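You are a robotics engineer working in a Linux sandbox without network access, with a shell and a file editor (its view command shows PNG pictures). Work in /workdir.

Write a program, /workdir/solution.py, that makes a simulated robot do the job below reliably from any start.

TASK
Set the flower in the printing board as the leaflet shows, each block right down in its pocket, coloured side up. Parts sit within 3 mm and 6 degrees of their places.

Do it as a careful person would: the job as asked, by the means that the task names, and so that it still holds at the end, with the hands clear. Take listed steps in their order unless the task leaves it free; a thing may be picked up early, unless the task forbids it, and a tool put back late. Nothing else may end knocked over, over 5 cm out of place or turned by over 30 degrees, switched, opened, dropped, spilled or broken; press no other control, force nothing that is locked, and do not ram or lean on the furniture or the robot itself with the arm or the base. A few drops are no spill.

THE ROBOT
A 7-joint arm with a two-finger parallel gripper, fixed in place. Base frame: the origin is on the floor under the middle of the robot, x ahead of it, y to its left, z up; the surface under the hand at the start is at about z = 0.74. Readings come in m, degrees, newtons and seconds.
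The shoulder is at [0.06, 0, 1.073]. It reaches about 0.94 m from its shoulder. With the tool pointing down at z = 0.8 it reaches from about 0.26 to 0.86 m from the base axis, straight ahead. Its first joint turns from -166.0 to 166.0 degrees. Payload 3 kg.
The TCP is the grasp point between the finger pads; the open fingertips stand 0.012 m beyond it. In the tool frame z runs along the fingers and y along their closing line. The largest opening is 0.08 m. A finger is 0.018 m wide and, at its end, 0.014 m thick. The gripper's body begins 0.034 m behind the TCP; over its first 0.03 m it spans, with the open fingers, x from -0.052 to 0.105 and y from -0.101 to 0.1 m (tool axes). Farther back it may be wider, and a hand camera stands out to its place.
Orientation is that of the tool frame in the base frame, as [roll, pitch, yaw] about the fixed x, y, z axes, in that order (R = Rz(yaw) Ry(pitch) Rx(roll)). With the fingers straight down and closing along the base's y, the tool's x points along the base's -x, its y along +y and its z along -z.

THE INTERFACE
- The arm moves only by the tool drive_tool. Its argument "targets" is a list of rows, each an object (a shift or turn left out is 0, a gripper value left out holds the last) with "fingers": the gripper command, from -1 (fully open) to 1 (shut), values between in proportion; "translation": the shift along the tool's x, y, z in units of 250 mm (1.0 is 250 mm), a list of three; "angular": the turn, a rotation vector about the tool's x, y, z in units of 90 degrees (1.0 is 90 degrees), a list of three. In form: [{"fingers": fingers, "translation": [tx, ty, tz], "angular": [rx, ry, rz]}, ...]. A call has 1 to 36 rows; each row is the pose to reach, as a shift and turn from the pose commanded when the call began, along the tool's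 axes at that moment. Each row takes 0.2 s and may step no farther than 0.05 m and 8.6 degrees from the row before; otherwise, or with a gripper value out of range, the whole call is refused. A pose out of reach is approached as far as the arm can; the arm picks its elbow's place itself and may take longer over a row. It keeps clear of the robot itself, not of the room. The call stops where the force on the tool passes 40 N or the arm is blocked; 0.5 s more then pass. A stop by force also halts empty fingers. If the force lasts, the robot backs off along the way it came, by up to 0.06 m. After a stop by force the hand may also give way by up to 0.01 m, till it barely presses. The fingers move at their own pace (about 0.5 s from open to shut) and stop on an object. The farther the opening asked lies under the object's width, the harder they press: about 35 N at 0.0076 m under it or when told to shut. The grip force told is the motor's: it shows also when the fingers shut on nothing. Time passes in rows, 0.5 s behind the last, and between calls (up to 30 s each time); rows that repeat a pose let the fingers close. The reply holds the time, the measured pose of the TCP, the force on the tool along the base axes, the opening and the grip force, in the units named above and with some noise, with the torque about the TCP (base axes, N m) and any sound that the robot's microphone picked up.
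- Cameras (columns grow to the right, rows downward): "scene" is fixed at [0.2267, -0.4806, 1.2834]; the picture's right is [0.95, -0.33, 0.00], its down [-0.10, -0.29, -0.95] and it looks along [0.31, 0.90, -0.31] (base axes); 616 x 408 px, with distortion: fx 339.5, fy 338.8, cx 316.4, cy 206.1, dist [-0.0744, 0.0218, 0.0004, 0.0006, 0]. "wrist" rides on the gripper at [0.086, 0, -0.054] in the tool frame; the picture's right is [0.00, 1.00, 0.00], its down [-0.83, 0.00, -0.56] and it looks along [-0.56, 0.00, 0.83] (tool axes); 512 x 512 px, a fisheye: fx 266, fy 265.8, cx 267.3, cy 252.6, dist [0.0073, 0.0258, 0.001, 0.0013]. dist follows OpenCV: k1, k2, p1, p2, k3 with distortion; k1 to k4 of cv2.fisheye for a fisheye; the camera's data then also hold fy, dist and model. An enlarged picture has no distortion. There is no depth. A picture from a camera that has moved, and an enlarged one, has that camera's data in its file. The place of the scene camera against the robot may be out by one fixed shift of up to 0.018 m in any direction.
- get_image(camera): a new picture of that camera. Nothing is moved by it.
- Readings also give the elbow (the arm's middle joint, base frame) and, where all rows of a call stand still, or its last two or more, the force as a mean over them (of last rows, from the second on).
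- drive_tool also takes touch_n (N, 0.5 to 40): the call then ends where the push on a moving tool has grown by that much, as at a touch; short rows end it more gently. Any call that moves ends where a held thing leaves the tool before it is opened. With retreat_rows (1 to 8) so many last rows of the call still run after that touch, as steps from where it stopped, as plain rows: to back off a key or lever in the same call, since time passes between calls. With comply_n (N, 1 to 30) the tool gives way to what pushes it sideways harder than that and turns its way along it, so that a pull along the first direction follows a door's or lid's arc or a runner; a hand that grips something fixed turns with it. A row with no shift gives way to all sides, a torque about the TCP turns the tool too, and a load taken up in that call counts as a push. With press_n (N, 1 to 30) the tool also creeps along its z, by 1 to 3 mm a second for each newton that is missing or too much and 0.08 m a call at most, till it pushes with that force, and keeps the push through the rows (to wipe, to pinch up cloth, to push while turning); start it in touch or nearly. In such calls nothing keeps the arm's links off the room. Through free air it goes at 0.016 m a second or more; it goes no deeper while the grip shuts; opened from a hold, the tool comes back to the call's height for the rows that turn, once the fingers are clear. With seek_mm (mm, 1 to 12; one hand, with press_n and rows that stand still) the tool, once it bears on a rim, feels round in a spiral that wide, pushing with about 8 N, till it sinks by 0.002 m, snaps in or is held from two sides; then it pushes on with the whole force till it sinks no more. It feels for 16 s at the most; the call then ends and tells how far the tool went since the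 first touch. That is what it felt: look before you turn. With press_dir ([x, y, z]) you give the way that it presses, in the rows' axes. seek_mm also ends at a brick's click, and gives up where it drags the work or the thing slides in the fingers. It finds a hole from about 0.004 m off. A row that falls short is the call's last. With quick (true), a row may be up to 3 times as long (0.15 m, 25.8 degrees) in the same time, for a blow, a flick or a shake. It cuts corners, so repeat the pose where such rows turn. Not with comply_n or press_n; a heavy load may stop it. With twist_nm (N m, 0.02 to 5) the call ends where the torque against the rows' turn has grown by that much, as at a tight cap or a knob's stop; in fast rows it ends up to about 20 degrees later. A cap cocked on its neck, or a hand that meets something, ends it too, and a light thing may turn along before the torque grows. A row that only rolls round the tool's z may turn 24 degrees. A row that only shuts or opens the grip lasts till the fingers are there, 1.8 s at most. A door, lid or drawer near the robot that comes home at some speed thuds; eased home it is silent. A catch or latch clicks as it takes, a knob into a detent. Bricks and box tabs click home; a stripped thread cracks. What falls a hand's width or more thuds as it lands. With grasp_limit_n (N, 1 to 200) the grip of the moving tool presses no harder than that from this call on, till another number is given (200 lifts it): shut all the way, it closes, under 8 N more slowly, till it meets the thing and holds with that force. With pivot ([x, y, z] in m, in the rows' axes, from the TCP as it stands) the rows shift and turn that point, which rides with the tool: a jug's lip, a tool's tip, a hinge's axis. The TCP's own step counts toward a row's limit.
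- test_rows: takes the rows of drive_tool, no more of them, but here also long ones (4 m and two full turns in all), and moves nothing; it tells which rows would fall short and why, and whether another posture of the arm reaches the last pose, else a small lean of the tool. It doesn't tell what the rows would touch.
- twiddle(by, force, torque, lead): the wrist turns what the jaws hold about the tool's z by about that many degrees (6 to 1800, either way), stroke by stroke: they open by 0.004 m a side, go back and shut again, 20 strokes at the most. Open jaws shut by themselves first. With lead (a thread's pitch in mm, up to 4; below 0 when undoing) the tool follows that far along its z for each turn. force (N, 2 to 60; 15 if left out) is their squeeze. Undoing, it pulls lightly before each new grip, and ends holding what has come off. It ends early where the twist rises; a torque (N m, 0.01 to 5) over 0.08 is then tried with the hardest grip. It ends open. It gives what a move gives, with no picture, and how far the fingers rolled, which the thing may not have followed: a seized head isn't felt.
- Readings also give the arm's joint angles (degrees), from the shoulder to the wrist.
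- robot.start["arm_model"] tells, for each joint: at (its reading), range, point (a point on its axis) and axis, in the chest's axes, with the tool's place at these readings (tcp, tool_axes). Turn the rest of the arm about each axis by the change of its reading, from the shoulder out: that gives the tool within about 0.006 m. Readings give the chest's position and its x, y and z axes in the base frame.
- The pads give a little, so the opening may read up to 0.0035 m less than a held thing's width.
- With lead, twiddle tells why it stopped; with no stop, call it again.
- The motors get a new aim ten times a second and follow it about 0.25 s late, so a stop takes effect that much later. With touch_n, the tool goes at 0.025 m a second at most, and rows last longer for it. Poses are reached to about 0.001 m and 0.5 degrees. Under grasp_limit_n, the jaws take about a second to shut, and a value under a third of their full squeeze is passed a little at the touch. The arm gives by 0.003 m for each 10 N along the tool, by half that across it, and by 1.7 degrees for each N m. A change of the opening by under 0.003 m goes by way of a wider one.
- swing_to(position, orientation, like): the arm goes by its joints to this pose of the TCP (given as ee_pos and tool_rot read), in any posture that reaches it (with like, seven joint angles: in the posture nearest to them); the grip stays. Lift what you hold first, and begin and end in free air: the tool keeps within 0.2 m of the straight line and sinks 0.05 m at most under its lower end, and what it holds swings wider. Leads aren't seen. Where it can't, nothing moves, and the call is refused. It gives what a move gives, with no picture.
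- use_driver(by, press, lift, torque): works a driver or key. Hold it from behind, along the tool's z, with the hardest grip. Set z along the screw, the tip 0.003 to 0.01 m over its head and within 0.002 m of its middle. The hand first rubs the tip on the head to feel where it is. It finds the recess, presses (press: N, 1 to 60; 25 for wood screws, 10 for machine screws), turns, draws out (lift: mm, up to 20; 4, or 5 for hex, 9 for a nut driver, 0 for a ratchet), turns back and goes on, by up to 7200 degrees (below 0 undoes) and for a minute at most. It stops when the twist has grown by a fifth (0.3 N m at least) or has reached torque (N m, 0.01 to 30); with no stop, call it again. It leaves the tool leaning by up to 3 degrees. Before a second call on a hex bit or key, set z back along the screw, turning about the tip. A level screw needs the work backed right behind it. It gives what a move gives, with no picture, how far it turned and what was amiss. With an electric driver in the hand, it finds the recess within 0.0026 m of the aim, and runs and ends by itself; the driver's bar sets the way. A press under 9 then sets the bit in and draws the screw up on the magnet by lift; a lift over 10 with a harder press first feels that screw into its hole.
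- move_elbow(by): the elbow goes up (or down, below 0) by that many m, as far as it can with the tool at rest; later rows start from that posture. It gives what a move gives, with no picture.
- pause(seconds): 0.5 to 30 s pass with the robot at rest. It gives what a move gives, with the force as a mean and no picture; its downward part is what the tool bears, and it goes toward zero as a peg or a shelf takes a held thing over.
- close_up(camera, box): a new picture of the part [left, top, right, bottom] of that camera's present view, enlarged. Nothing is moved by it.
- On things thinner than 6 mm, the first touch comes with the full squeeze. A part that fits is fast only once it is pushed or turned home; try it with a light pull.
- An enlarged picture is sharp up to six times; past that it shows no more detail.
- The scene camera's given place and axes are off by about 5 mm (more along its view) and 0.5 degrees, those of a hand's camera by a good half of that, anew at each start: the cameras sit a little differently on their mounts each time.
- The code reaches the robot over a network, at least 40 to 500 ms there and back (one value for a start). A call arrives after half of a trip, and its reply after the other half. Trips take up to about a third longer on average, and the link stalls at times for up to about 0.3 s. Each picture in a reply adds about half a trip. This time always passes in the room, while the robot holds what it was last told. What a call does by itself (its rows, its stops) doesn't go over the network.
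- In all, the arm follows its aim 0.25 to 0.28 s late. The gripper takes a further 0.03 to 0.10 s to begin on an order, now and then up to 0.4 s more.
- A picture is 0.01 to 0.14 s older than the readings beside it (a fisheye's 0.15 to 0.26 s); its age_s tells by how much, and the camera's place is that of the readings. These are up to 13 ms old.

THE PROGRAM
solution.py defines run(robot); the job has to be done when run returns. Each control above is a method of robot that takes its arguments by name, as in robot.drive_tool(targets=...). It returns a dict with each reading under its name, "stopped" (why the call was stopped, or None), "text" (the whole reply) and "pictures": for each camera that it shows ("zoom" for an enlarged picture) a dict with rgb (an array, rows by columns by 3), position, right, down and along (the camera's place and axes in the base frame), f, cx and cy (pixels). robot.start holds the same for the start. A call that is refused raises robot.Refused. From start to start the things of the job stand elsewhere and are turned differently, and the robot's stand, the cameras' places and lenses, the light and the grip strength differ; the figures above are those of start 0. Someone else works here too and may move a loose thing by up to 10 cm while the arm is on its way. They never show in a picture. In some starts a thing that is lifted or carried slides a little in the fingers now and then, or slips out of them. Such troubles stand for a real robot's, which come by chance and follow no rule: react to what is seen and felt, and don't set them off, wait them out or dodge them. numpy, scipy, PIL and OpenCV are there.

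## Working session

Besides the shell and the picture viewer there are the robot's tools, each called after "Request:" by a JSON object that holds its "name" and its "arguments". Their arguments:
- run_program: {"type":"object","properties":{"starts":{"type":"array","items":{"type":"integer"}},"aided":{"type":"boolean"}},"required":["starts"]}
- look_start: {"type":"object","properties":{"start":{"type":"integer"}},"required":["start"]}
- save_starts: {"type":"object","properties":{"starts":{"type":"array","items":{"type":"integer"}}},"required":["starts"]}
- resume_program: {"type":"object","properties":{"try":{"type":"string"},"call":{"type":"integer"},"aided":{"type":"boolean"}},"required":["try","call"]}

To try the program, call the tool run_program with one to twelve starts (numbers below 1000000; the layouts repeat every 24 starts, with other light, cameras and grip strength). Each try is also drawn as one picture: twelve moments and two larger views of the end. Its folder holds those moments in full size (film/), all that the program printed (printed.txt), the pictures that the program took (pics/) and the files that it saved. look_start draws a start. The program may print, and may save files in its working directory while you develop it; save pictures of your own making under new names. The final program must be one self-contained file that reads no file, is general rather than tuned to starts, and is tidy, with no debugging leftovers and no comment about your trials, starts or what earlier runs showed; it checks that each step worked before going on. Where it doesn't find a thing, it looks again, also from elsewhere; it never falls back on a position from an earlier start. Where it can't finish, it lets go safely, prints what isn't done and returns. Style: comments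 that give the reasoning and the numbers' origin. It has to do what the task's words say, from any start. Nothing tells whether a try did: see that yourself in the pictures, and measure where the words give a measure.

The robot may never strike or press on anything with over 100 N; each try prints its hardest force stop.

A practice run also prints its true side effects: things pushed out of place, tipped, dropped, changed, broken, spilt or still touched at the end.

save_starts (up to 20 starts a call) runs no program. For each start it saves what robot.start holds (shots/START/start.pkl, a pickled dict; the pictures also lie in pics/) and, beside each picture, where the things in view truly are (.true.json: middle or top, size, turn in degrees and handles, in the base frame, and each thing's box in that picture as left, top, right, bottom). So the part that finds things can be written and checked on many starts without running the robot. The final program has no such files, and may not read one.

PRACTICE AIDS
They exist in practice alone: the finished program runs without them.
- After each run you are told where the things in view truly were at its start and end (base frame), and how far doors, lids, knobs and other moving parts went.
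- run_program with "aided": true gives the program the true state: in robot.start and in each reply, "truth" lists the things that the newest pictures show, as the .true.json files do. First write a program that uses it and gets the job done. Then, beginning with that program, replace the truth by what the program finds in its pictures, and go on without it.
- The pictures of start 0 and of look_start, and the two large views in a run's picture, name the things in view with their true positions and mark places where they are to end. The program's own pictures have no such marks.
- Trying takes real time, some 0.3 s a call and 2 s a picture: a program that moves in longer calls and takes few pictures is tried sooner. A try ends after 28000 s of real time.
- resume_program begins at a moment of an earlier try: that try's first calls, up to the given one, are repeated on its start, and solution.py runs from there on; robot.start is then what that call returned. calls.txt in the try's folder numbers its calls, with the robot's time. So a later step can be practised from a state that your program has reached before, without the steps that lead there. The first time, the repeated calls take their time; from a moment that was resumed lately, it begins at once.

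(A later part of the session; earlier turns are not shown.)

View /workdir/runs/001_start0/film.png

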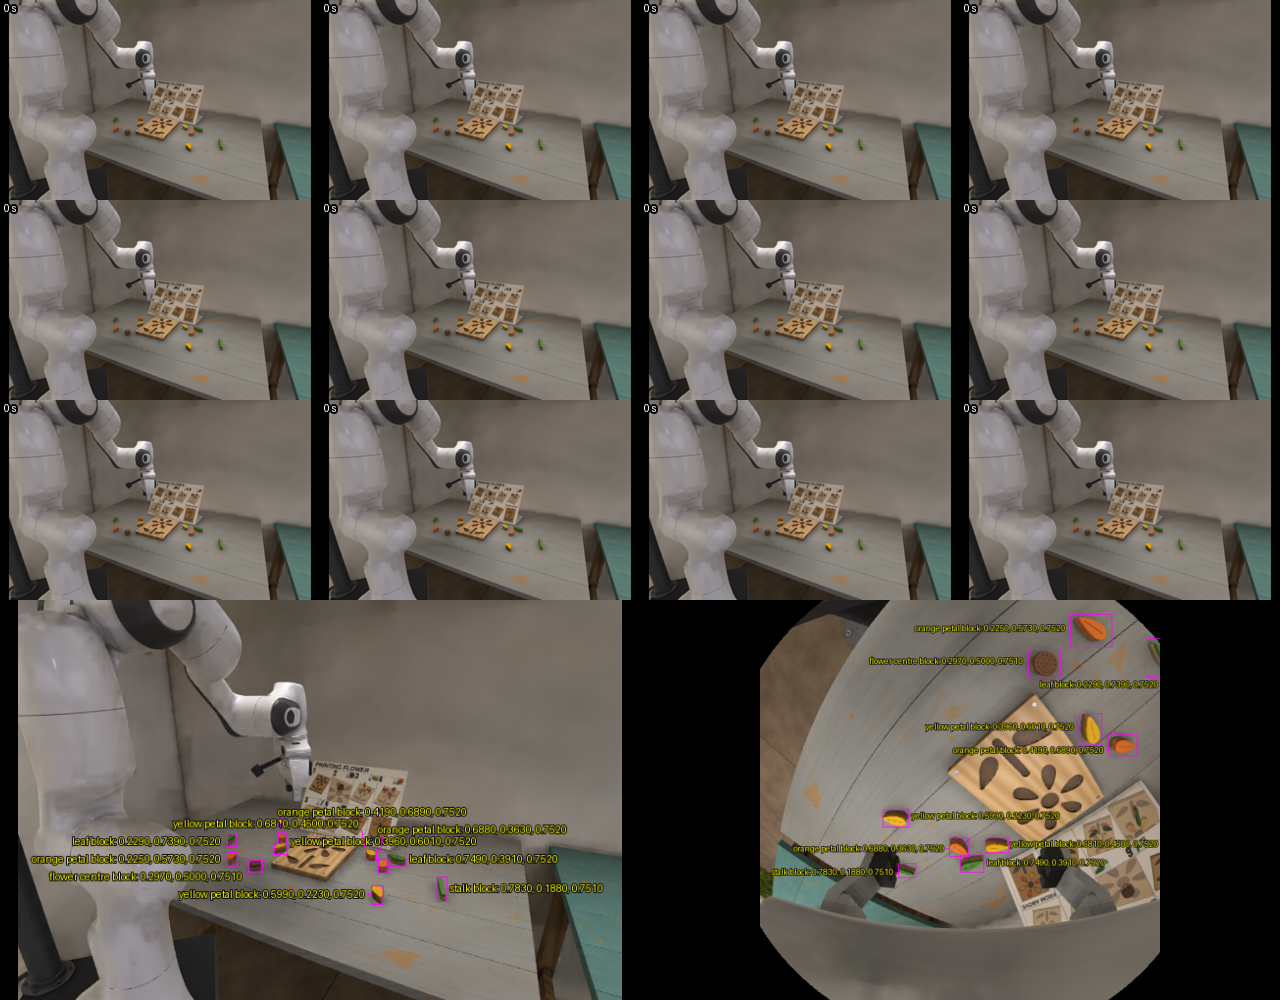

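View /workdir/runs/001_start0/pics/001_zoom.png

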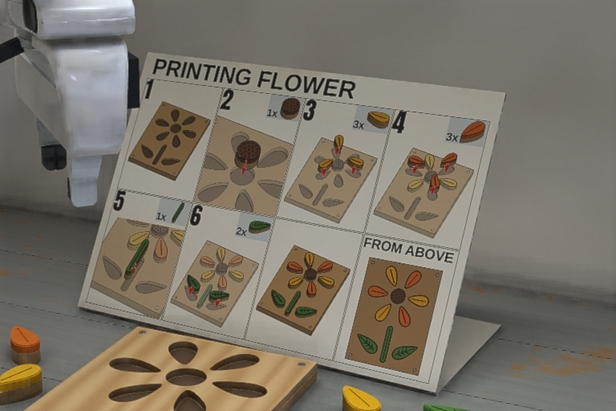

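View /workdir/runs/001_start0/pics/003_zoom.png

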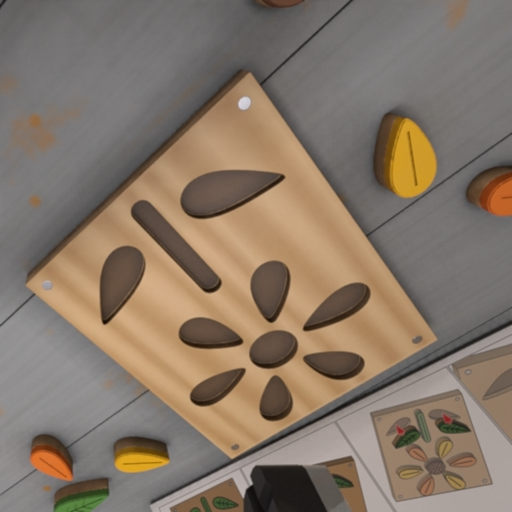

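View /workdir/runs/001_start0/pics/005_zoom.png

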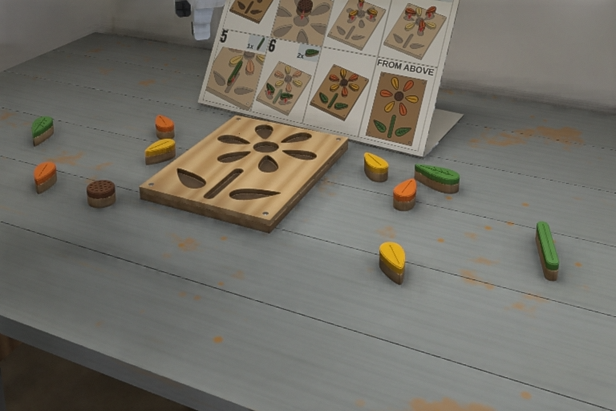

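```bash
cd /workdir; mkdir -p dev; cat > dev/mont.py <<'E'
import sys
from PIL import Image
def mont(files,out,cols,scale=1):
    ims=[Image.open(f).convert('RGB') if isinstance(f,str) else Image.fromarray(f) for f in files]
    ims=[i.resize((int(i.width*scale),int(i.height*scale)),Image.LANCZOS) for i in ims]
    w=max(i.width for i in ims);h=max(i.height for i in ims)
    rows=(len(ims)+cols-1)//cols
    M=Image.new('RGB',(w*cols,h*rows))
    for k,i in enumerate(ims): M.paste(i,((k%cols)*w,(k//cols)*h))
    M.save(out)
if __name__=='__main__':
    mont(sys.argv[4:],sys.argv[1],int(sys.argv[2]),float(sys.argv[3]))
E
python3 dev/mont.py dev/m1.png 3 1 $(for i in 0 1 2 3 4 5 6 7 8 9 10 11; do echo shots/$i/pics/000_scene.png; done)
python3 dev/mont.py dev/m2.png 4 0.95 $(for i in 0 1 2 3 4 5 6 7 8 9 10 11; do echo shots/$i/pics/000_wrist.png; done)
python3 - <<'E'
import pickle,json
for i in range(12):
    s=pickle.load(open(f'/workdir/shots/{i}/start.pkl','rb'))
    print(i,s['ee_pos'],s['tool_rot'],s['joint angles'],s['chest position'],s['chest axes'])
    for k,p in s['pictures'].items(): print('   ',k,p['rgb'].shape,{a:(b.tolist() if hasattr(b,'tolist') else b) for a,b in p.items() if a!='rgb'})
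    for t in json.load(open(f'/workdir/shots/{i}/pics/000_scene.true.json'))['things']: print('      ',t['name'],t['centre'],t['size'],t['yaw'],t['tilt'],t['foot_top_z'])
E
```

```text
0 [0.4063, 0.3851, 1.0239] [180.0, 0.0, 180.0] [47.4, -2.0, 0.7, 128.3, 0.0, 53.7, 48.0] [-0.0, -0.0001, 1.0731] [[1.0, 0.0, 0.0], [0.0, 1.0, 0.0], [0.0, 0.0, 1.0]]
    scene (408, 616, 3) {'position': [0.2267, -0.4806, 1.2834], 'right': [0.9457, -0.325, 0.0], 'down': [-0.0999, -0.2908, -0.9515], 'along': [0.3092, 0.8999, -0.3075], 'f': 339.5, 'cx': 316.4, 'cy': 206.1, 'fy': 338.8, 'dist': [-0.0744, 0.0218, 0.0004, 0.0006, 0.0], 'model': 'radial', 'age_s': 0.071}
    wrist (512, 512, 3) {'position': [0.3202, 0.3849, 1.078], 'right': [0.0013, 1.0, -0.0009], 'down': [0.8265, -0.0005, 0.5629], 'along': [0.5629, -0.0015, -0.8265], 'f': 266.0, 'cx': 267.3, 'cy': 252.6, 'fy': 265.8, 'dist': [0.0073, 0.0258, 0.001, 0.0013], 'model': 'fisheye', 'age_s': 0.163}
       flower centre block [0.297, 0.5, 0.751] [0.038, 0.038, 0.023] -91.0 0 [0.74, 0.763]
       yellow petal block [0.396, 0.601, 0.752] [0.054, 0.028, 0.023] 29.0 0 [0.74, 0.763]
       orange petal block [0.688, 0.363, 0.752] [0.054, 0.028, 0.023] -137.0 0 [0.74, 0.763]
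       yellow petal block [0.599, 0.223, 0.752] [0.054, 0.028, 0.023] 79.0 0 [0.74, 0.763]
       orange petal block [0.225, 0.573, 0.752] [0.054, 0.028, 0.023] 69.0 0 [0.74, 0.763]
       yellow petal block [0.681, 0.45, 0.752] [0.054, 0.028, 0.023] -86.0 0 [0.74, 0.763]
       orange petal block [0.419, 0.689, 0.752] [0.054, 0.028, 0.023] -85.0 0 [0.74, 0.763]
       stalk block [0.783, 0.188, 0.751] [0.094, 0.014, 0.023] -119.0 0 [0.74, 0.763]
       leaf block [0.749, 0.391, 0.752] [0.068, 0.03, 0.023] 124.0 0 [0.74, 0.763]
       leaf block [0.229, 0.739, 0.752] [0.068, 0.03, 0.023] -110.0 0 [0.74, 0.763]
1 [0.4032, 0.2699, 1.072] [180.0, 0.0, -180.0] [36.1, -19.1, 2.0, 139.0, 0.7, 60.1, 37.5] [-0.0003, -0.0001, 1.0728] [[1.0, 0.0004, 0.0], [-0.0004, 1.0, 0.0], [0.0, 0.0, 1.0]]
    scene (408, 616, 3) {'position': [0.2319, -0.4918, 1.4341], 'right': [0.5684, -0.8227, 0.0], 'down': [-0.6084, -0.4204, -0.6731], 'along': [0.5538, 0.3826, -0.7395], 'f': 291.8, 'cx': 316.4, 'cy': 206.1, 'fy': 291.1, 'dist': [-0.0744, 0.0218, 0.0004, 0.0006, 0.0], 'model': 'radial', 'age_s': 0.093}
    wrist (512, 512, 3) {'position': [0.3167, 0.2697, 1.1259], 'right': [-0.0011, 1.0, 0.0012], 'down': [0.826, 0.0003, 0.5638], 'along': [0.5638, 0.0016, -0.826], 'f': 266.0, 'cx': 267.3, 'cy': 252.6, 'fy': 265.8, 'dist': [0.0073, 0.0258, 0.001, 0.0013], 'model': 'fisheye', 'age_s': 0.17}
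       flower centre block [0.656, 0.066, 0.751] [0.038, 0.038, 0.023] -163.0 0 [0.74, 0.763]
       yellow petal block [0.787, 0.054, 0.752] [0.054, 0.028, 0.023] 29.0 0 [0.74, 0.763]
       orange petal block [0.58, -0.337, 0.752] [0.054, 0.028, 0.023] 121.0 0 [0.74, 0.763]
       yellow petal block [0.624, -0.416, 0.752] [0.054, 0.028, 0.023] 101.0 0 [0.74, 0.763]
       orange petal block [0.575, 0.07, 0.752] [0.054, 0.028, 0.023] -174.0 0 [0.74, 0.763]
       yellow petal block [0.691, -0.346, 0.752] [0.054, 0.028, 0.023] -164.0 0 [0.74, 0.763]
       orange petal block [0.671, 0.127, 0.752] [0.054, 0.028, 0.023] -171.0 0 [0.74, 0.763]
       stalk block [0.734, -0.451, 0.751] [0.094, 0.014, 0.023] -55.0 0 [0.74, 0.763]
       leaf block [0.833, -0.368, 0.752] [0.068, 0.03, 0.023] -12.0 0 [0.74, 0.763]
       leaf block [0.71, 0.2, 0.752] [0.068, 0.03, 0.023] 40.0 0 [0.74, 0.763]
2 [0.4406, -0.1613, 1.0295] [180.0, 0.0, 180.0] [-3.6, -21.4, -19.0, 146.6, -8.4, 54.1, -16.4] [0.0001, -0.0001, 1.0729] [[1.0, 0.0, 0.0], [0.0, 1.0, 0.0], [0.0, 0.0, 1.0]]
    scene (408, 616, 3) {'position': [0.2354, 0.6385, 1.2804], 'right': [-0.5984, -0.8012, 0.0], 'down': [-0.3586, 0.2679, -0.8942], 'along': [0.7164, -0.5351, -0.4476], 'f': 346.0, 'cx': 316.4, 'cy': 206.1, 'fy': 345.2, 'dist': [-0.0744, 0.0218, 0.0004, 0.0006, 0.0], 'model': 'radial', 'age_s': 0.048}
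    wrist (512, 512, 3) {'position': [0.3542, -0.1614, 1.084], 'right': [0.0006, 1.0, 0.0015], 'down': [0.8271, -0.0013, 0.5621], 'along': [0.5621, 0.0009, -0.8271], 'f': 266.0, 'cx': 267.3, 'cy': 252.6, 'fy': 265.8, 'dist': [0.0073, 0.0258, 0.001, 0.0013], 'model': 'fisheye', 'age_s': 0.214}
       flower centre block [0.638, 0.094, 0.751] [0.038, 0.038, 0.023] 172.0 0 [0.74, 0.763]
       yellow petal block [0.793, 0.055, 0.752] [0.054, 0.028, 0.023] 74.0 0 [0.74, 0.763]
       orange petal block [0.656, -0.278, 0.752] [0.054, 0.028, 0.023] -89.0 0 [0.74, 0.763]
       yellow petal block [0.563, -0.296, 0.752] [0.054, 0.028, 0.023] 155.0 0 [0.74, 0.763]
       orange petal block [0.726, 0.198, 0.752] [0.054, 0.028, 0.023] -3.0 0 [0.74, 0.763]
       yellow petal block [0.719, -0.286, 0.752] [0.054, 0.028, 0.023] 176.0 0 [0.74, 0.763]
       orange petal block [0.712, 0.061, 0.752] [0.054, 0.028, 0.023] -6.0 0 [0.74, 0.763]
       stalk block [0.744, -0.423, 0.751] [0.094, 0.014, 0.023] 8.0 0 [0.74, 0.763]
       leaf block [0.806, -0.275, 0.752] [0.068, 0.03, 0.023] -119.0 0 [0.74, 0.763]
       leaf block [0.576, 0.264, 0.752] [0.068, 0.03, 0.023] 142.0 0 [0.74, 0.763]
3 [0.1641, 0.3693, 1.0357] [180.0, 0.0, -180.0] [73.9, -26.5, 0.4, 151.1, 0.2, 55.5, 74.1] [-0.0, -0.0, 1.0729] [[1.0, 0.0, 0.0], [0.0, 1.0, 0.0], [0.0, 0.0, 1.0]]
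    scene (408, 616, 3) {'position': [0.4033, -0.6332, 1.446], 'right': [0.9815, -0.1914, 0.0], 'down': [-0.1153, -0.5912, -0.7983], 'along': [0.1528, 0.7835, -0.6023], 'f': 341.3, 'cx': 316.4, 'cy': 206.1, 'fy': 340.5, 'dist': [-0.0744, 0.0218, 0.0004, 0.0006, 0.0], 'model': 'radial', 'age_s': 0.098}
    wrist (512, 512, 3) {'position': [0.0778, 0.3691, 1.09], 'right': [0.001, 1.0, -0.0008], 'down': [0.8277, -0.0004, 0.5612], 'along': [0.5612, -0.0013, -0.8277], 'f': 266.0, 'cx': 267.3, 'cy': 252.6, 'fy': 265.8, 'dist': [0.0073, 0.0258, 0.001, 0.0013], 'model': 'fisheye', 'age_s': 0.214}
       flower centre block [0.464, 0.617, 0.751] [0.038, 0.038, 0.023] -15.0 0 [0.74, 0.763]
       yellow petal block [0.497, 0.709, 0.752] [0.054, 0.028, 0.023] 50.0 0 [0.74, 0.763]
       orange petal block [0.576, 0.293, 0.752] [0.054, 0.028, 0.023] -141.0 0 [0.74, 0.763]
       yellow petal block [0.628, 0.161, 0.752] [0.054, 0.028, 0.023] -6.0 0 [0.74, 0.763]
       orange petal block [0.308, 0.657, 0.752] [0.054, 0.028, 0.023] -24.0 0 [0.74, 0.763]
       yellow petal block [0.708, 0.282, 0.752] [0.054, 0.028, 0.023] -139.0 0 [0.74, 0.763]
       orange petal block [0.377, 0.704, 0.752] [0.054, 0.028, 0.023] -8.0 0 [0.74, 0.763]
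       stalk block [0.799, 0.297, 0.751] [0.094, 0.014, 0.023] -139.0 0 [0.74, 0.763]
       leaf block [0.757, 0.402, 0.752] [0.068, 0.03, 0.023] 98.0 0 [0.74, 0.763]
       leaf block [0.202, 0.718, 0.752] [0.068, 0.03, 0.023] -102.0 0 [0.74, 0.763]
4 [0.4471, 0.0116, 1.0765] [-180.0, 0.0, -180.0] [1.6, -28.6, 0.1, 146.4, 0.1, 62.1, 1.7] [-0.0, -0.0002, 1.0729] [[1.0, 0.0, 0.0], [0.0, 1.0, 0.0], [0.0, 0.0, 1.0]]
    scene (408, 616, 3) {'position': [0.2266, 0.6399, 1.4322], 'right': [-0.8386, -0.5447, 0.0], 'down': [-0.4518, 0.6956, -0.5586], 'along': [0.3042, -0.4684, -0.8295], 'f': 269.9, 'cx': 316.4, 'cy': 206.1, 'fy': 269.4, 'dist': [-0.0744, 0.0218, 0.0004, 0.0006, 0.0], 'model': 'radial', 'age_s': 0.023}
    wrist (512, 512, 3) {'position': [0.3606, 0.0113, 1.1309], 'right': [-0.0001, 1.0, 0.0018], 'down': [0.8271, -0.001, 0.562], 'along': [0.562, 0.0016, -0.8271], 'f': 266.0, 'cx': 267.3, 'cy': 252.6, 'fy': 265.8, 'dist': [0.0073, 0.0258, 0.001, 0.0013], 'model': 'fisheye', 'age_s': 0.205}
       flower centre block [0.411, 0.327, 0.751] [0.038, 0.038, 0.023] -131.0 0 [0.74, 0.763]
       yellow petal block [0.428, 0.545, 0.752] [0.054, 0.028, 0.023] -39.0 0 [0.74, 0.763]
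       orange petal block [0.659, 0.294, 0.752] [0.054, 0.028, 0.023] -147.0 0 [0.74, 0.763]
       yellow petal block [0.728, 0.251, 0.752] [0.054, 0.028, 0.023] 146.0 0 [0.74, 0.763]
       orange petal block [0.239, 0.432, 0.752] [0.054, 0.028, 0.023] 46.0 0 [0.74, 0.763]
       yellow petal block [0.812, 0.444, 0.752] [0.054, 0.028, 0.023] 69.0 0 [0.74, 0.763]
       orange petal block [0.548, 0.644, 0.752] [0.054, 0.028, 0.023] -3.0 0 [0.74, 0.763]
       stalk block [0.807, 0.199, 0.751] [0.094, 0.014, 0.023] 45.0 0 [0.74, 0.763]
       leaf block [0.806, 0.308, 0.752] [0.068, 0.03, 0.023] 73.0 0 [0.74, 0.763]
       leaf block [0.327, 0.721, 0.752] [0.068, 0.03, 0.023] -118.0 0 [0.74, 0.763]
5 [0.4713, 0.1144, 1.0177] [-180.0, 0.0, 180.0] [14.8, -16.9, 0.7, 145.4, 0.3, 51.5, 15.3] [-0.0001, -0.0001, 1.0728] [[1.0, 0.0, 0.0], [0.0, 1.0, 0.0], [0.0, 0.0, 1.0]]
    scene (408, 616, 3) {'position': [0.0645, -0.6349, 1.2941], 'right': [0.7208, -0.6932, 0.0], 'down': [-0.1578, -0.1641, -0.9737], 'along': [0.675, 0.7018, -0.2277], 'f': 318.7, 'cx': 316.4, 'cy': 206.1, 'fy': 318.1, 'dist': [-0.0744, 0.0218, 0.0004, 0.0006, 0.0], 'model': 'radial', 'age_s': 0.102}
    wrist (512, 512, 3) {'position': [0.3854, 0.1144, 1.072], 'right': [0.0001, 1.0, -0.0], 'down': [0.8281, -0.0001, 0.5606], 'along': [0.5606, -0.0002, -0.8281], 'f': 266.0, 'cx': 267.3, 'cy': 252.6, 'fy': 265.8, 'dist': [0.0073, 0.0258, 0.001, 0.0013], 'model': 'fisheye', 'age_s': 0.216}
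       flower centre block [0.505, 0.172, 0.751] [0.038, 0.038, 0.023] 135.0 0 [0.74, 0.763]
       yellow petal block [0.733, 0.107, 0.752] [0.054, 0.028, 0.023] -35.0 0 [0.74, 0.763]
       orange petal block [0.632, -0.216, 0.752] [0.054, 0.028, 0.023] 165.0 0 [0.74, 0.763]
       yellow petal block [0.539, -0.233, 0.752] [0.054, 0.028, 0.023] 118.0 0 [0.74, 0.763]
       orange petal block [0.65, 0.104, 0.752] [0.054, 0.028, 0.023] 24.0 0 [0.74, 0.763]
       yellow petal block [0.812, -0.229, 0.752] [0.054, 0.028, 0.023] -153.0 0 [0.74, 0.763]
       orange petal block [0.77, 0.244, 0.752] [0.054, 0.028, 0.023] -14.0 0 [0.74, 0.763]
       stalk block [0.769, -0.418, 0.751] [0.094, 0.014, 0.023] 0.0 0 [0.74, 0.763]
       leaf block [0.773, -0.304, 0.752] [0.068, 0.03, 0.023] -95.0 0 [0.74, 0.763]
       leaf block [0.6, 0.292, 0.752] [0.068, 0.03, 0.023] 24.0 0 [0.74, 0.763]
6 [0.3622, -0.3227, 1.0819] [180.0, 0.0, 180.0] [4.2, -27.7, -46.4, 136.1, -21.7, 65.4, -29.3] [-0.0001, -0.0, 1.0731] [[1.0, 0.0, 0.0], [0.0, 1.0, 0.0], [0.0, 0.0, 1.0]]
    scene (408, 616, 3) {'position': [0.0633, 0.4853, 1.2815], 'right': [-0.7417, -0.6707, 0.0], 'down': [-0.2627, 0.2905, -0.9201], 'along': [0.6171, -0.6824, -0.3917], 'f': 312.1, 'cx': 316.4, 'cy': 206.1, 'fy': 311.4, 'dist': [-0.0744, 0.0218, 0.0004, 0.0006, 0.0], 'model': 'radial', 'age_s': 0.014}
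    wrist (512, 512, 3) {'position': [0.2759, -0.3224, 1.1364], 'right': [0.0003, 1.0, -0.0002], 'down': [0.8265, -0.0001, 0.563], 'along': [0.563, -0.0004, -0.8265], 'f': 266.0, 'cx': 267.3, 'cy': 252.6, 'fy': 265.8, 'dist': [0.0073, 0.0258, 0.001, 0.0013], 'model': 'fisheye', 'age_s': 0.192}
       flower centre block [0.532, 0.032, 0.751] [0.038, 0.038, 0.023] -129.0 0 [0.74, 0.763]
       yellow petal block [0.743, 0.08, 0.752] [0.054, 0.028, 0.023] -173.0 0 [0.74, 0.763]
       orange petal block [0.541, -0.247, 0.752] [0.054, 0.028, 0.023] -13.0 0 [0.74, 0.763]
       yellow petal block [0.58, -0.314, 0.752] [0.054, 0.028, 0.023] 177.0 0 [0.74, 0.763]
       orange petal block [0.687, 0.167, 0.752] [0.054, 0.028, 0.023] 1.0 0 [0.74, 0.763]
       yellow petal block [0.753, -0.249, 0.752] [0.054, 0.028, 0.023] -45.0 0 [0.74, 0.763]
       orange petal block [0.704, 0.223, 0.752] [0.054, 0.028, 0.023] -28.0 0 [0.74, 0.763]
       stalk block [0.667, -0.488, 0.751] [0.094, 0.014, 0.023] -64.0 0 [0.74, 0.763]
       leaf block [0.766, -0.403, 0.752] [0.068, 0.03, 0.023] -178.0 0 [0.74, 0.763]
       leaf block [0.611, 0.324, 0.752] [0.068, 0.03, 0.023] -112.0 0 [0.74, 0.763]
7 [0.4227, 0.0185, 1.0575] [-180.0, 0.0, 180.0] [1.9, -32.3, 1.0, 152.1, 0.6, 60.2, 2.4] [0.0, 0.0001, 1.073] [[1.0, 0.0, 0.0], [0.0, 1.0, 0.0], [0.0, 0.0, 1.0]]
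    scene (408, 616, 3) {'position': [0.0658, -0.4887, 1.2807], 'right': [0.5804, -0.8143, 0.0], 'down': [-0.3516, -0.2506, -0.902], 'along': [0.7345, 0.5235, -0.4318], 'f': 315.2, 'cx': 316.4, 'cy': 206.1, 'fy': 314.5, 'dist': [-0.0744, 0.0218, 0.0004, 0.0006, 0.0], 'model': 'radial', 'age_s': 0.112}
    wrist (512, 512, 3) {'position': [0.3363, 0.0183, 1.1119], 'right': [-0.0012, 1.0, -0.0002], 'down': [0.8261, 0.0011, 0.5636], 'along': [0.5636, 0.0005, -0.8261], 'f': 266.0, 'cx': 267.3, 'cy': 252.6, 'fy': 265.8, 'dist': [0.0073, 0.0258, 0.001, 0.0013], 'model': 'fisheye', 'age_s': 0.248}
       flower centre block [0.621, 0.216, 0.751] [0.038, 0.038, 0.023] 92.0 0 [0.74, 0.763]
       yellow petal block [0.715, 0.211, 0.752] [0.054, 0.028, 0.023] -45.0 0 [0.74, 0.763]
       orange petal block [0.647, -0.118, 0.752] [0.054, 0.028, 0.023] -17.0 0 [0.74, 0.763]
       yellow petal block [0.734, -0.189, 0.752] [0.054, 0.028, 0.023] -72.0 0 [0.74, 0.763]
       orange petal block [0.606, 0.287, 0.752] [0.054, 0.028, 0.023] 28.0 0 [0.74, 0.763]
       yellow petal block [0.728, -0.112, 0.752] [0.054, 0.028, 0.023] -120.0 0 [0.74, 0.763]
       orange petal block [0.796, 0.263, 0.752] [0.054, 0.028, 0.023] -148.0 0 [0.74, 0.763]
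       stalk block [0.674, -0.411, 0.751] [0.094, 0.014, 0.023] 153.0 0 [0.74, 0.763]
       leaf block [0.872, -0.295, 0.752] [0.068, 0.03, 0.023] -12.0 0 [0.74, 0.763]
       leaf block [0.672, 0.374, 0.752] [0.068, 0.03, 0.023] 158.0 0 [0.74, 0.763]
8 [0.4031, 0.2703, 1.036] [-180.0, 0.0, -180.0] [38.2, -16.7, 0.0, 142.3, 0.0, 54.4, 38.2] [-0.0, -0.0, 1.073] [[1.0, 0.0, 0.0], [0.0, 1.0, 0.0], [0.0, 0.0, 1.0]]
    scene (408, 616, 3) {'position': [0.0605, 0.6495, 1.2712], 'right': [-0.0426, -0.9991, 0.0], 'down': [-0.8709, 0.0372, -0.49], 'along': [0.4895, -0.0209, -0.8717], 'f': 226.1, 'cx': 316.4, 'cy': 206.1, 'fy': 225.7, 'dist': [-0.0744, 0.0218, 0.0004, 0.0006, 0.0], 'model': 'radial', 'age_s': 0.092}
    wrist (512, 512, 3) {'position': [0.3165, 0.2704, 1.0902], 'right': [0.0005, 1.0, 0.0003], 'down': [0.8258, -0.0006, 0.564], 'along': [0.564, 0.0, -0.8258], 'f': 266.0, 'cx': 267.3, 'cy': 252.6, 'fy': 265.8, 'dist': [0.0073, 0.0258, 0.001, 0.0013], 'model': 'fisheye', 'age_s': 0.192}
       flower centre block [0.214, 0.528, 0.751] [0.038, 0.038, 0.023] -52.0 0 [0.74, 0.763]
       yellow petal block [0.271, 0.65, 0.752] [0.054, 0.028, 0.023] 53.0 0 [0.74, 0.763]
       orange petal block [0.54, 0.364, 0.752] [0.054, 0.028, 0.023] -144.0 0 [0.74, 0.763]
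       yellow petal block [0.355, 0.306, 0.752] [0.054, 0.028, 0.023] -97.0 0 [0.74, 0.763]
       orange petal block [0.136, 0.696, 0.752] [0.054, 0.028, 0.023] -35.0 0 [0.74, 0.763]
       yellow petal block [0.656, 0.554, 0.752] [0.054, 0.028, 0.023] 64.0 0 [0.74, 0.763]
       orange petal block [0.296, 0.765, 0.752] [0.054, 0.028, 0.023] -73.0 0 [0.74, 0.763]
       stalk block [0.715, 0.288, 0.751] [0.094, 0.014, 0.023] 53.0 0 [0.74, 0.763]
       leaf block [0.667, 0.413, 0.752] [0.068, 0.03, 0.023] 13.0 0 [0.74, 0.763]
       leaf block [0.065, 0.757, 0.752] [0.068, 0.03, 0.023] 63.0 0 [0.74, 0.763]
9 [0.295, -0.2741, 1.0311] [-180.0, 0.0, -180.0] [-46.5, -30.7, -2.9, 155.1, -1.8, 55.7, -48.0] [-0.0001, 0.0001, 1.073] [[1.0, 0.0, 0.0], [0.0, 1.0, 0.0], [0.0, 0.0, 1.0]]
    scene (408, 616, 3) {'position': [0.2267, 0.6332, 1.2783], 'right': [-0.9286, -0.371, 0.0], 'down': [-0.2026, 0.5071, -0.8377], 'along': [0.3108, -0.778, -0.5461], 'f': 256.7, 'cx': 316.4, 'cy': 206.1, 'fy': 256.2, 'dist': [-0.0744, 0.0218, 0.0004, 0.0006, 0.0], 'model': 'radial', 'age_s': 0.034}
    wrist (512, 512, 3) {'position': [0.2088, -0.274, 1.0855], 'right': [0.0016, 1.0, 0.0013], 'down': [0.8275, -0.0021, 0.5615], 'along': [0.5615, 0.0001, -0.8275], 'f': 266.0, 'cx': 267.3, 'cy': 252.6, 'fy': 265.8, 'dist': [0.0073, 0.0258, 0.001, 0.0013], 'model': 'fisheye', 'age_s': 0.241}
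       flower centre block [0.525, 0.036, 0.751] [0.038, 0.038, 0.023] 67.0 0 [0.74, 0.763]
       yellow petal block [0.598, 0.108, 0.752] [0.054, 0.028, 0.023] -42.0 0 [0.74, 0.763]
       orange petal block [0.491, -0.274, 0.752] [0.054, 0.028, 0.023] -62.0 0 [0.74, 0.763]
       yellow petal block [0.562, -0.278, 0.752] [0.054, 0.028, 0.023] -174.0 0 [0.74, 0.763]
       orange petal block [0.765, 0.06, 0.752] [0.054, 0.028, 0.023] 171.0 0 [0.74, 0.763]
       yellow petal block [0.71, -0.245, 0.752] [0.054, 0.028, 0.023] 145.0 0 [0.74, 0.763]
       orange petal block [0.703, 0.138, 0.752] [0.054, 0.028, 0.023] 16.0 0 [0.74, 0.763]
       stalk block [0.58, -0.454, 0.751] [0.094, 0.014, 0.023] -10.0 0 [0.74, 0.763]
       leaf block [0.76, -0.36, 0.752] [0.068, 0.03, 0.023] 84.0 0 [0.74, 0.763]
       leaf block [0.639, 0.267, 0.752] [0.068, 0.03, 0.023] 71.0 0 [0.74, 0.763]
10 [0.3661, -0.3185, 1.0693] [180.0, 0.0, 180.0] [4.7, -26.9, -46.9, 137.5, -21.7, 63.3, -28.8] [-0.0, -0.0002, 1.073] [[1.0, 0.0, 0.0], [0.0, 1.0, 0.0], [0.0, 0.0, 1.0]]
    scene (408, 616, 3) {'position': [0.4065, 0.6357, 1.4352], 'right': [-0.9093, -0.4162, 0.0], 'down': [-0.2861, 0.625, -0.7263], 'along': [0.3023, -0.6604, -0.6874], 'f': 303.2, 'cx': 316.4, 'cy': 206.1, 'fy': 302.6, 'dist': [-0.0744, 0.0218, 0.0004, 0.0006, 0.0], 'model': 'radial', 'age_s': 0.021}
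    wrist (512, 512, 3) {'position': [0.2799, -0.3186, 1.1236], 'right': [0.0007, 1.0, -0.0], 'down': [0.8276, -0.0006, 0.5613], 'along': [0.5613, -0.0004, -0.8276], 'f': 266.0, 'cx': 267.3, 'cy': 252.6, 'fy': 265.8, 'dist': [0.0073, 0.0258, 0.001, 0.0013], 'model': 'fisheye', 'age_s': 0.171}
       flower centre block [0.33, -0.255, 0.751] [0.038, 0.038, 0.023] -26.0 0 [0.74, 0.763]
       yellow petal block [0.518, -0.363, 0.752] [0.054, 0.028, 0.023] 47.0 0 [0.74, 0.763]
       orange petal block [0.215, -0.516, 0.752] [0.054, 0.028, 0.023] -177.0 0 [0.74, 0.763]
       yellow petal block [0.183, -0.592, 0.752] [0.054, 0.028, 0.023] 13.0 0 [0.74, 0.763]
       orange petal block [0.435, -0.276, 0.752] [0.054, 0.028, 0.023] -14.0 0 [0.74, 0.763]
       yellow petal block [0.315, -0.664, 0.752] [0.054, 0.028, 0.023] 141.0 0 [0.74, 0.763]
       orange petal block [0.593, -0.433, 0.752] [0.054, 0.028, 0.023] 62.0 0 [0.74, 0.763]
       stalk block [0.19, -0.737, 0.751] [0.094, 0.014, 0.023] 131.0 0 [0.74, 0.763]
       leaf block [0.387, -0.75, 0.752] [0.068, 0.03, 0.023] -46.0 0 [0.74, 0.763]
       leaf block [0.646, -0.183, 0.752] [0.068, 0.03, 0.023] -110.0 0 [0.74, 0.763]
11 [0.048, -0.4997, 1.0317] [179.9, 0.0, 179.9] [-87.6, -5.5, -3.7, 131.1, -0.4, 54.5, -91.0] [0.0, -0.0, 1.073] [[1.0, -0.0002, 0.0], [0.0002, 1.0, 0.0], [0.0, 0.0, 1.0]]
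    scene (408, 616, 3) {'position': [0.4105, 0.4856, 1.4378], 'right': [-0.8061, -0.5918, 0.0], 'down': [-0.3332, 0.4538, -0.8265], 'along': [0.4891, -0.6662, -0.563], 'f': 240.7, 'cx': 316.4, 'cy': 206.1, 'fy': 240.2, 'dist': [-0.0744, 0.0218, 0.0004, 0.0006, 0.0], 'model': 'radial', 'age_s': 0.033}
    wrist (512, 512, 3) {'position': [-0.0382, -0.4992, 1.086], 'right': [0.0019, 1.0, 0.0009], 'down': [0.8266, -0.0021, 0.5627], 'along': [0.5627, -0.0003, -0.8266], 'f': 266.0, 'cx': 267.3, 'cy': 252.6, 'fy': 265.8, 'dist': [0.0073, 0.0258, 0.001, 0.0013], 'model': 'fisheye', 'age_s': 0.248}
       flower centre block [0.369, -0.295, 0.751] [0.038, 0.038, 0.023] -161.0 0 [0.74, 0.763]
       yellow petal block [0.662, -0.327, 0.752] [0.054, 0.028, 0.023] -90.0 0 [0.74, 0.763]
       orange petal block [0.248, -0.494, 0.752] [0.054, 0.028, 0.023] 138.0 0 [0.74, 0.763]
       yellow petal block [0.253, -0.601, 0.752] [0.054, 0.028, 0.023] -80.0 0 [0.74, 0.763]
       orange petal block [0.643, -0.252, 0.752] [0.054, 0.028, 0.023] 43.0 0 [0.74, 0.763]
       yellow petal block [0.385, -0.666, 0.752] [0.054, 0.028, 0.023] 22.0 0 [0.74, 0.763]
       orange petal block [0.717, -0.43, 0.752] [0.054, 0.028, 0.023] 88.0 0 [0.74, 0.763]
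       stalk block [0.165, -0.663, 0.751] [0.094, 0.014, 0.023] 17.0 0 [0.74, 0.763]
       leaf block [0.368, -0.813, 0.752] [0.068, 0.03, 0.023] -19.0 0 [0.74, 0.763]
       leaf block [0.783, -0.246, 0.752] [0.068, 0.03, 0.023] -6.0 0 [0.74, 0.763]
```

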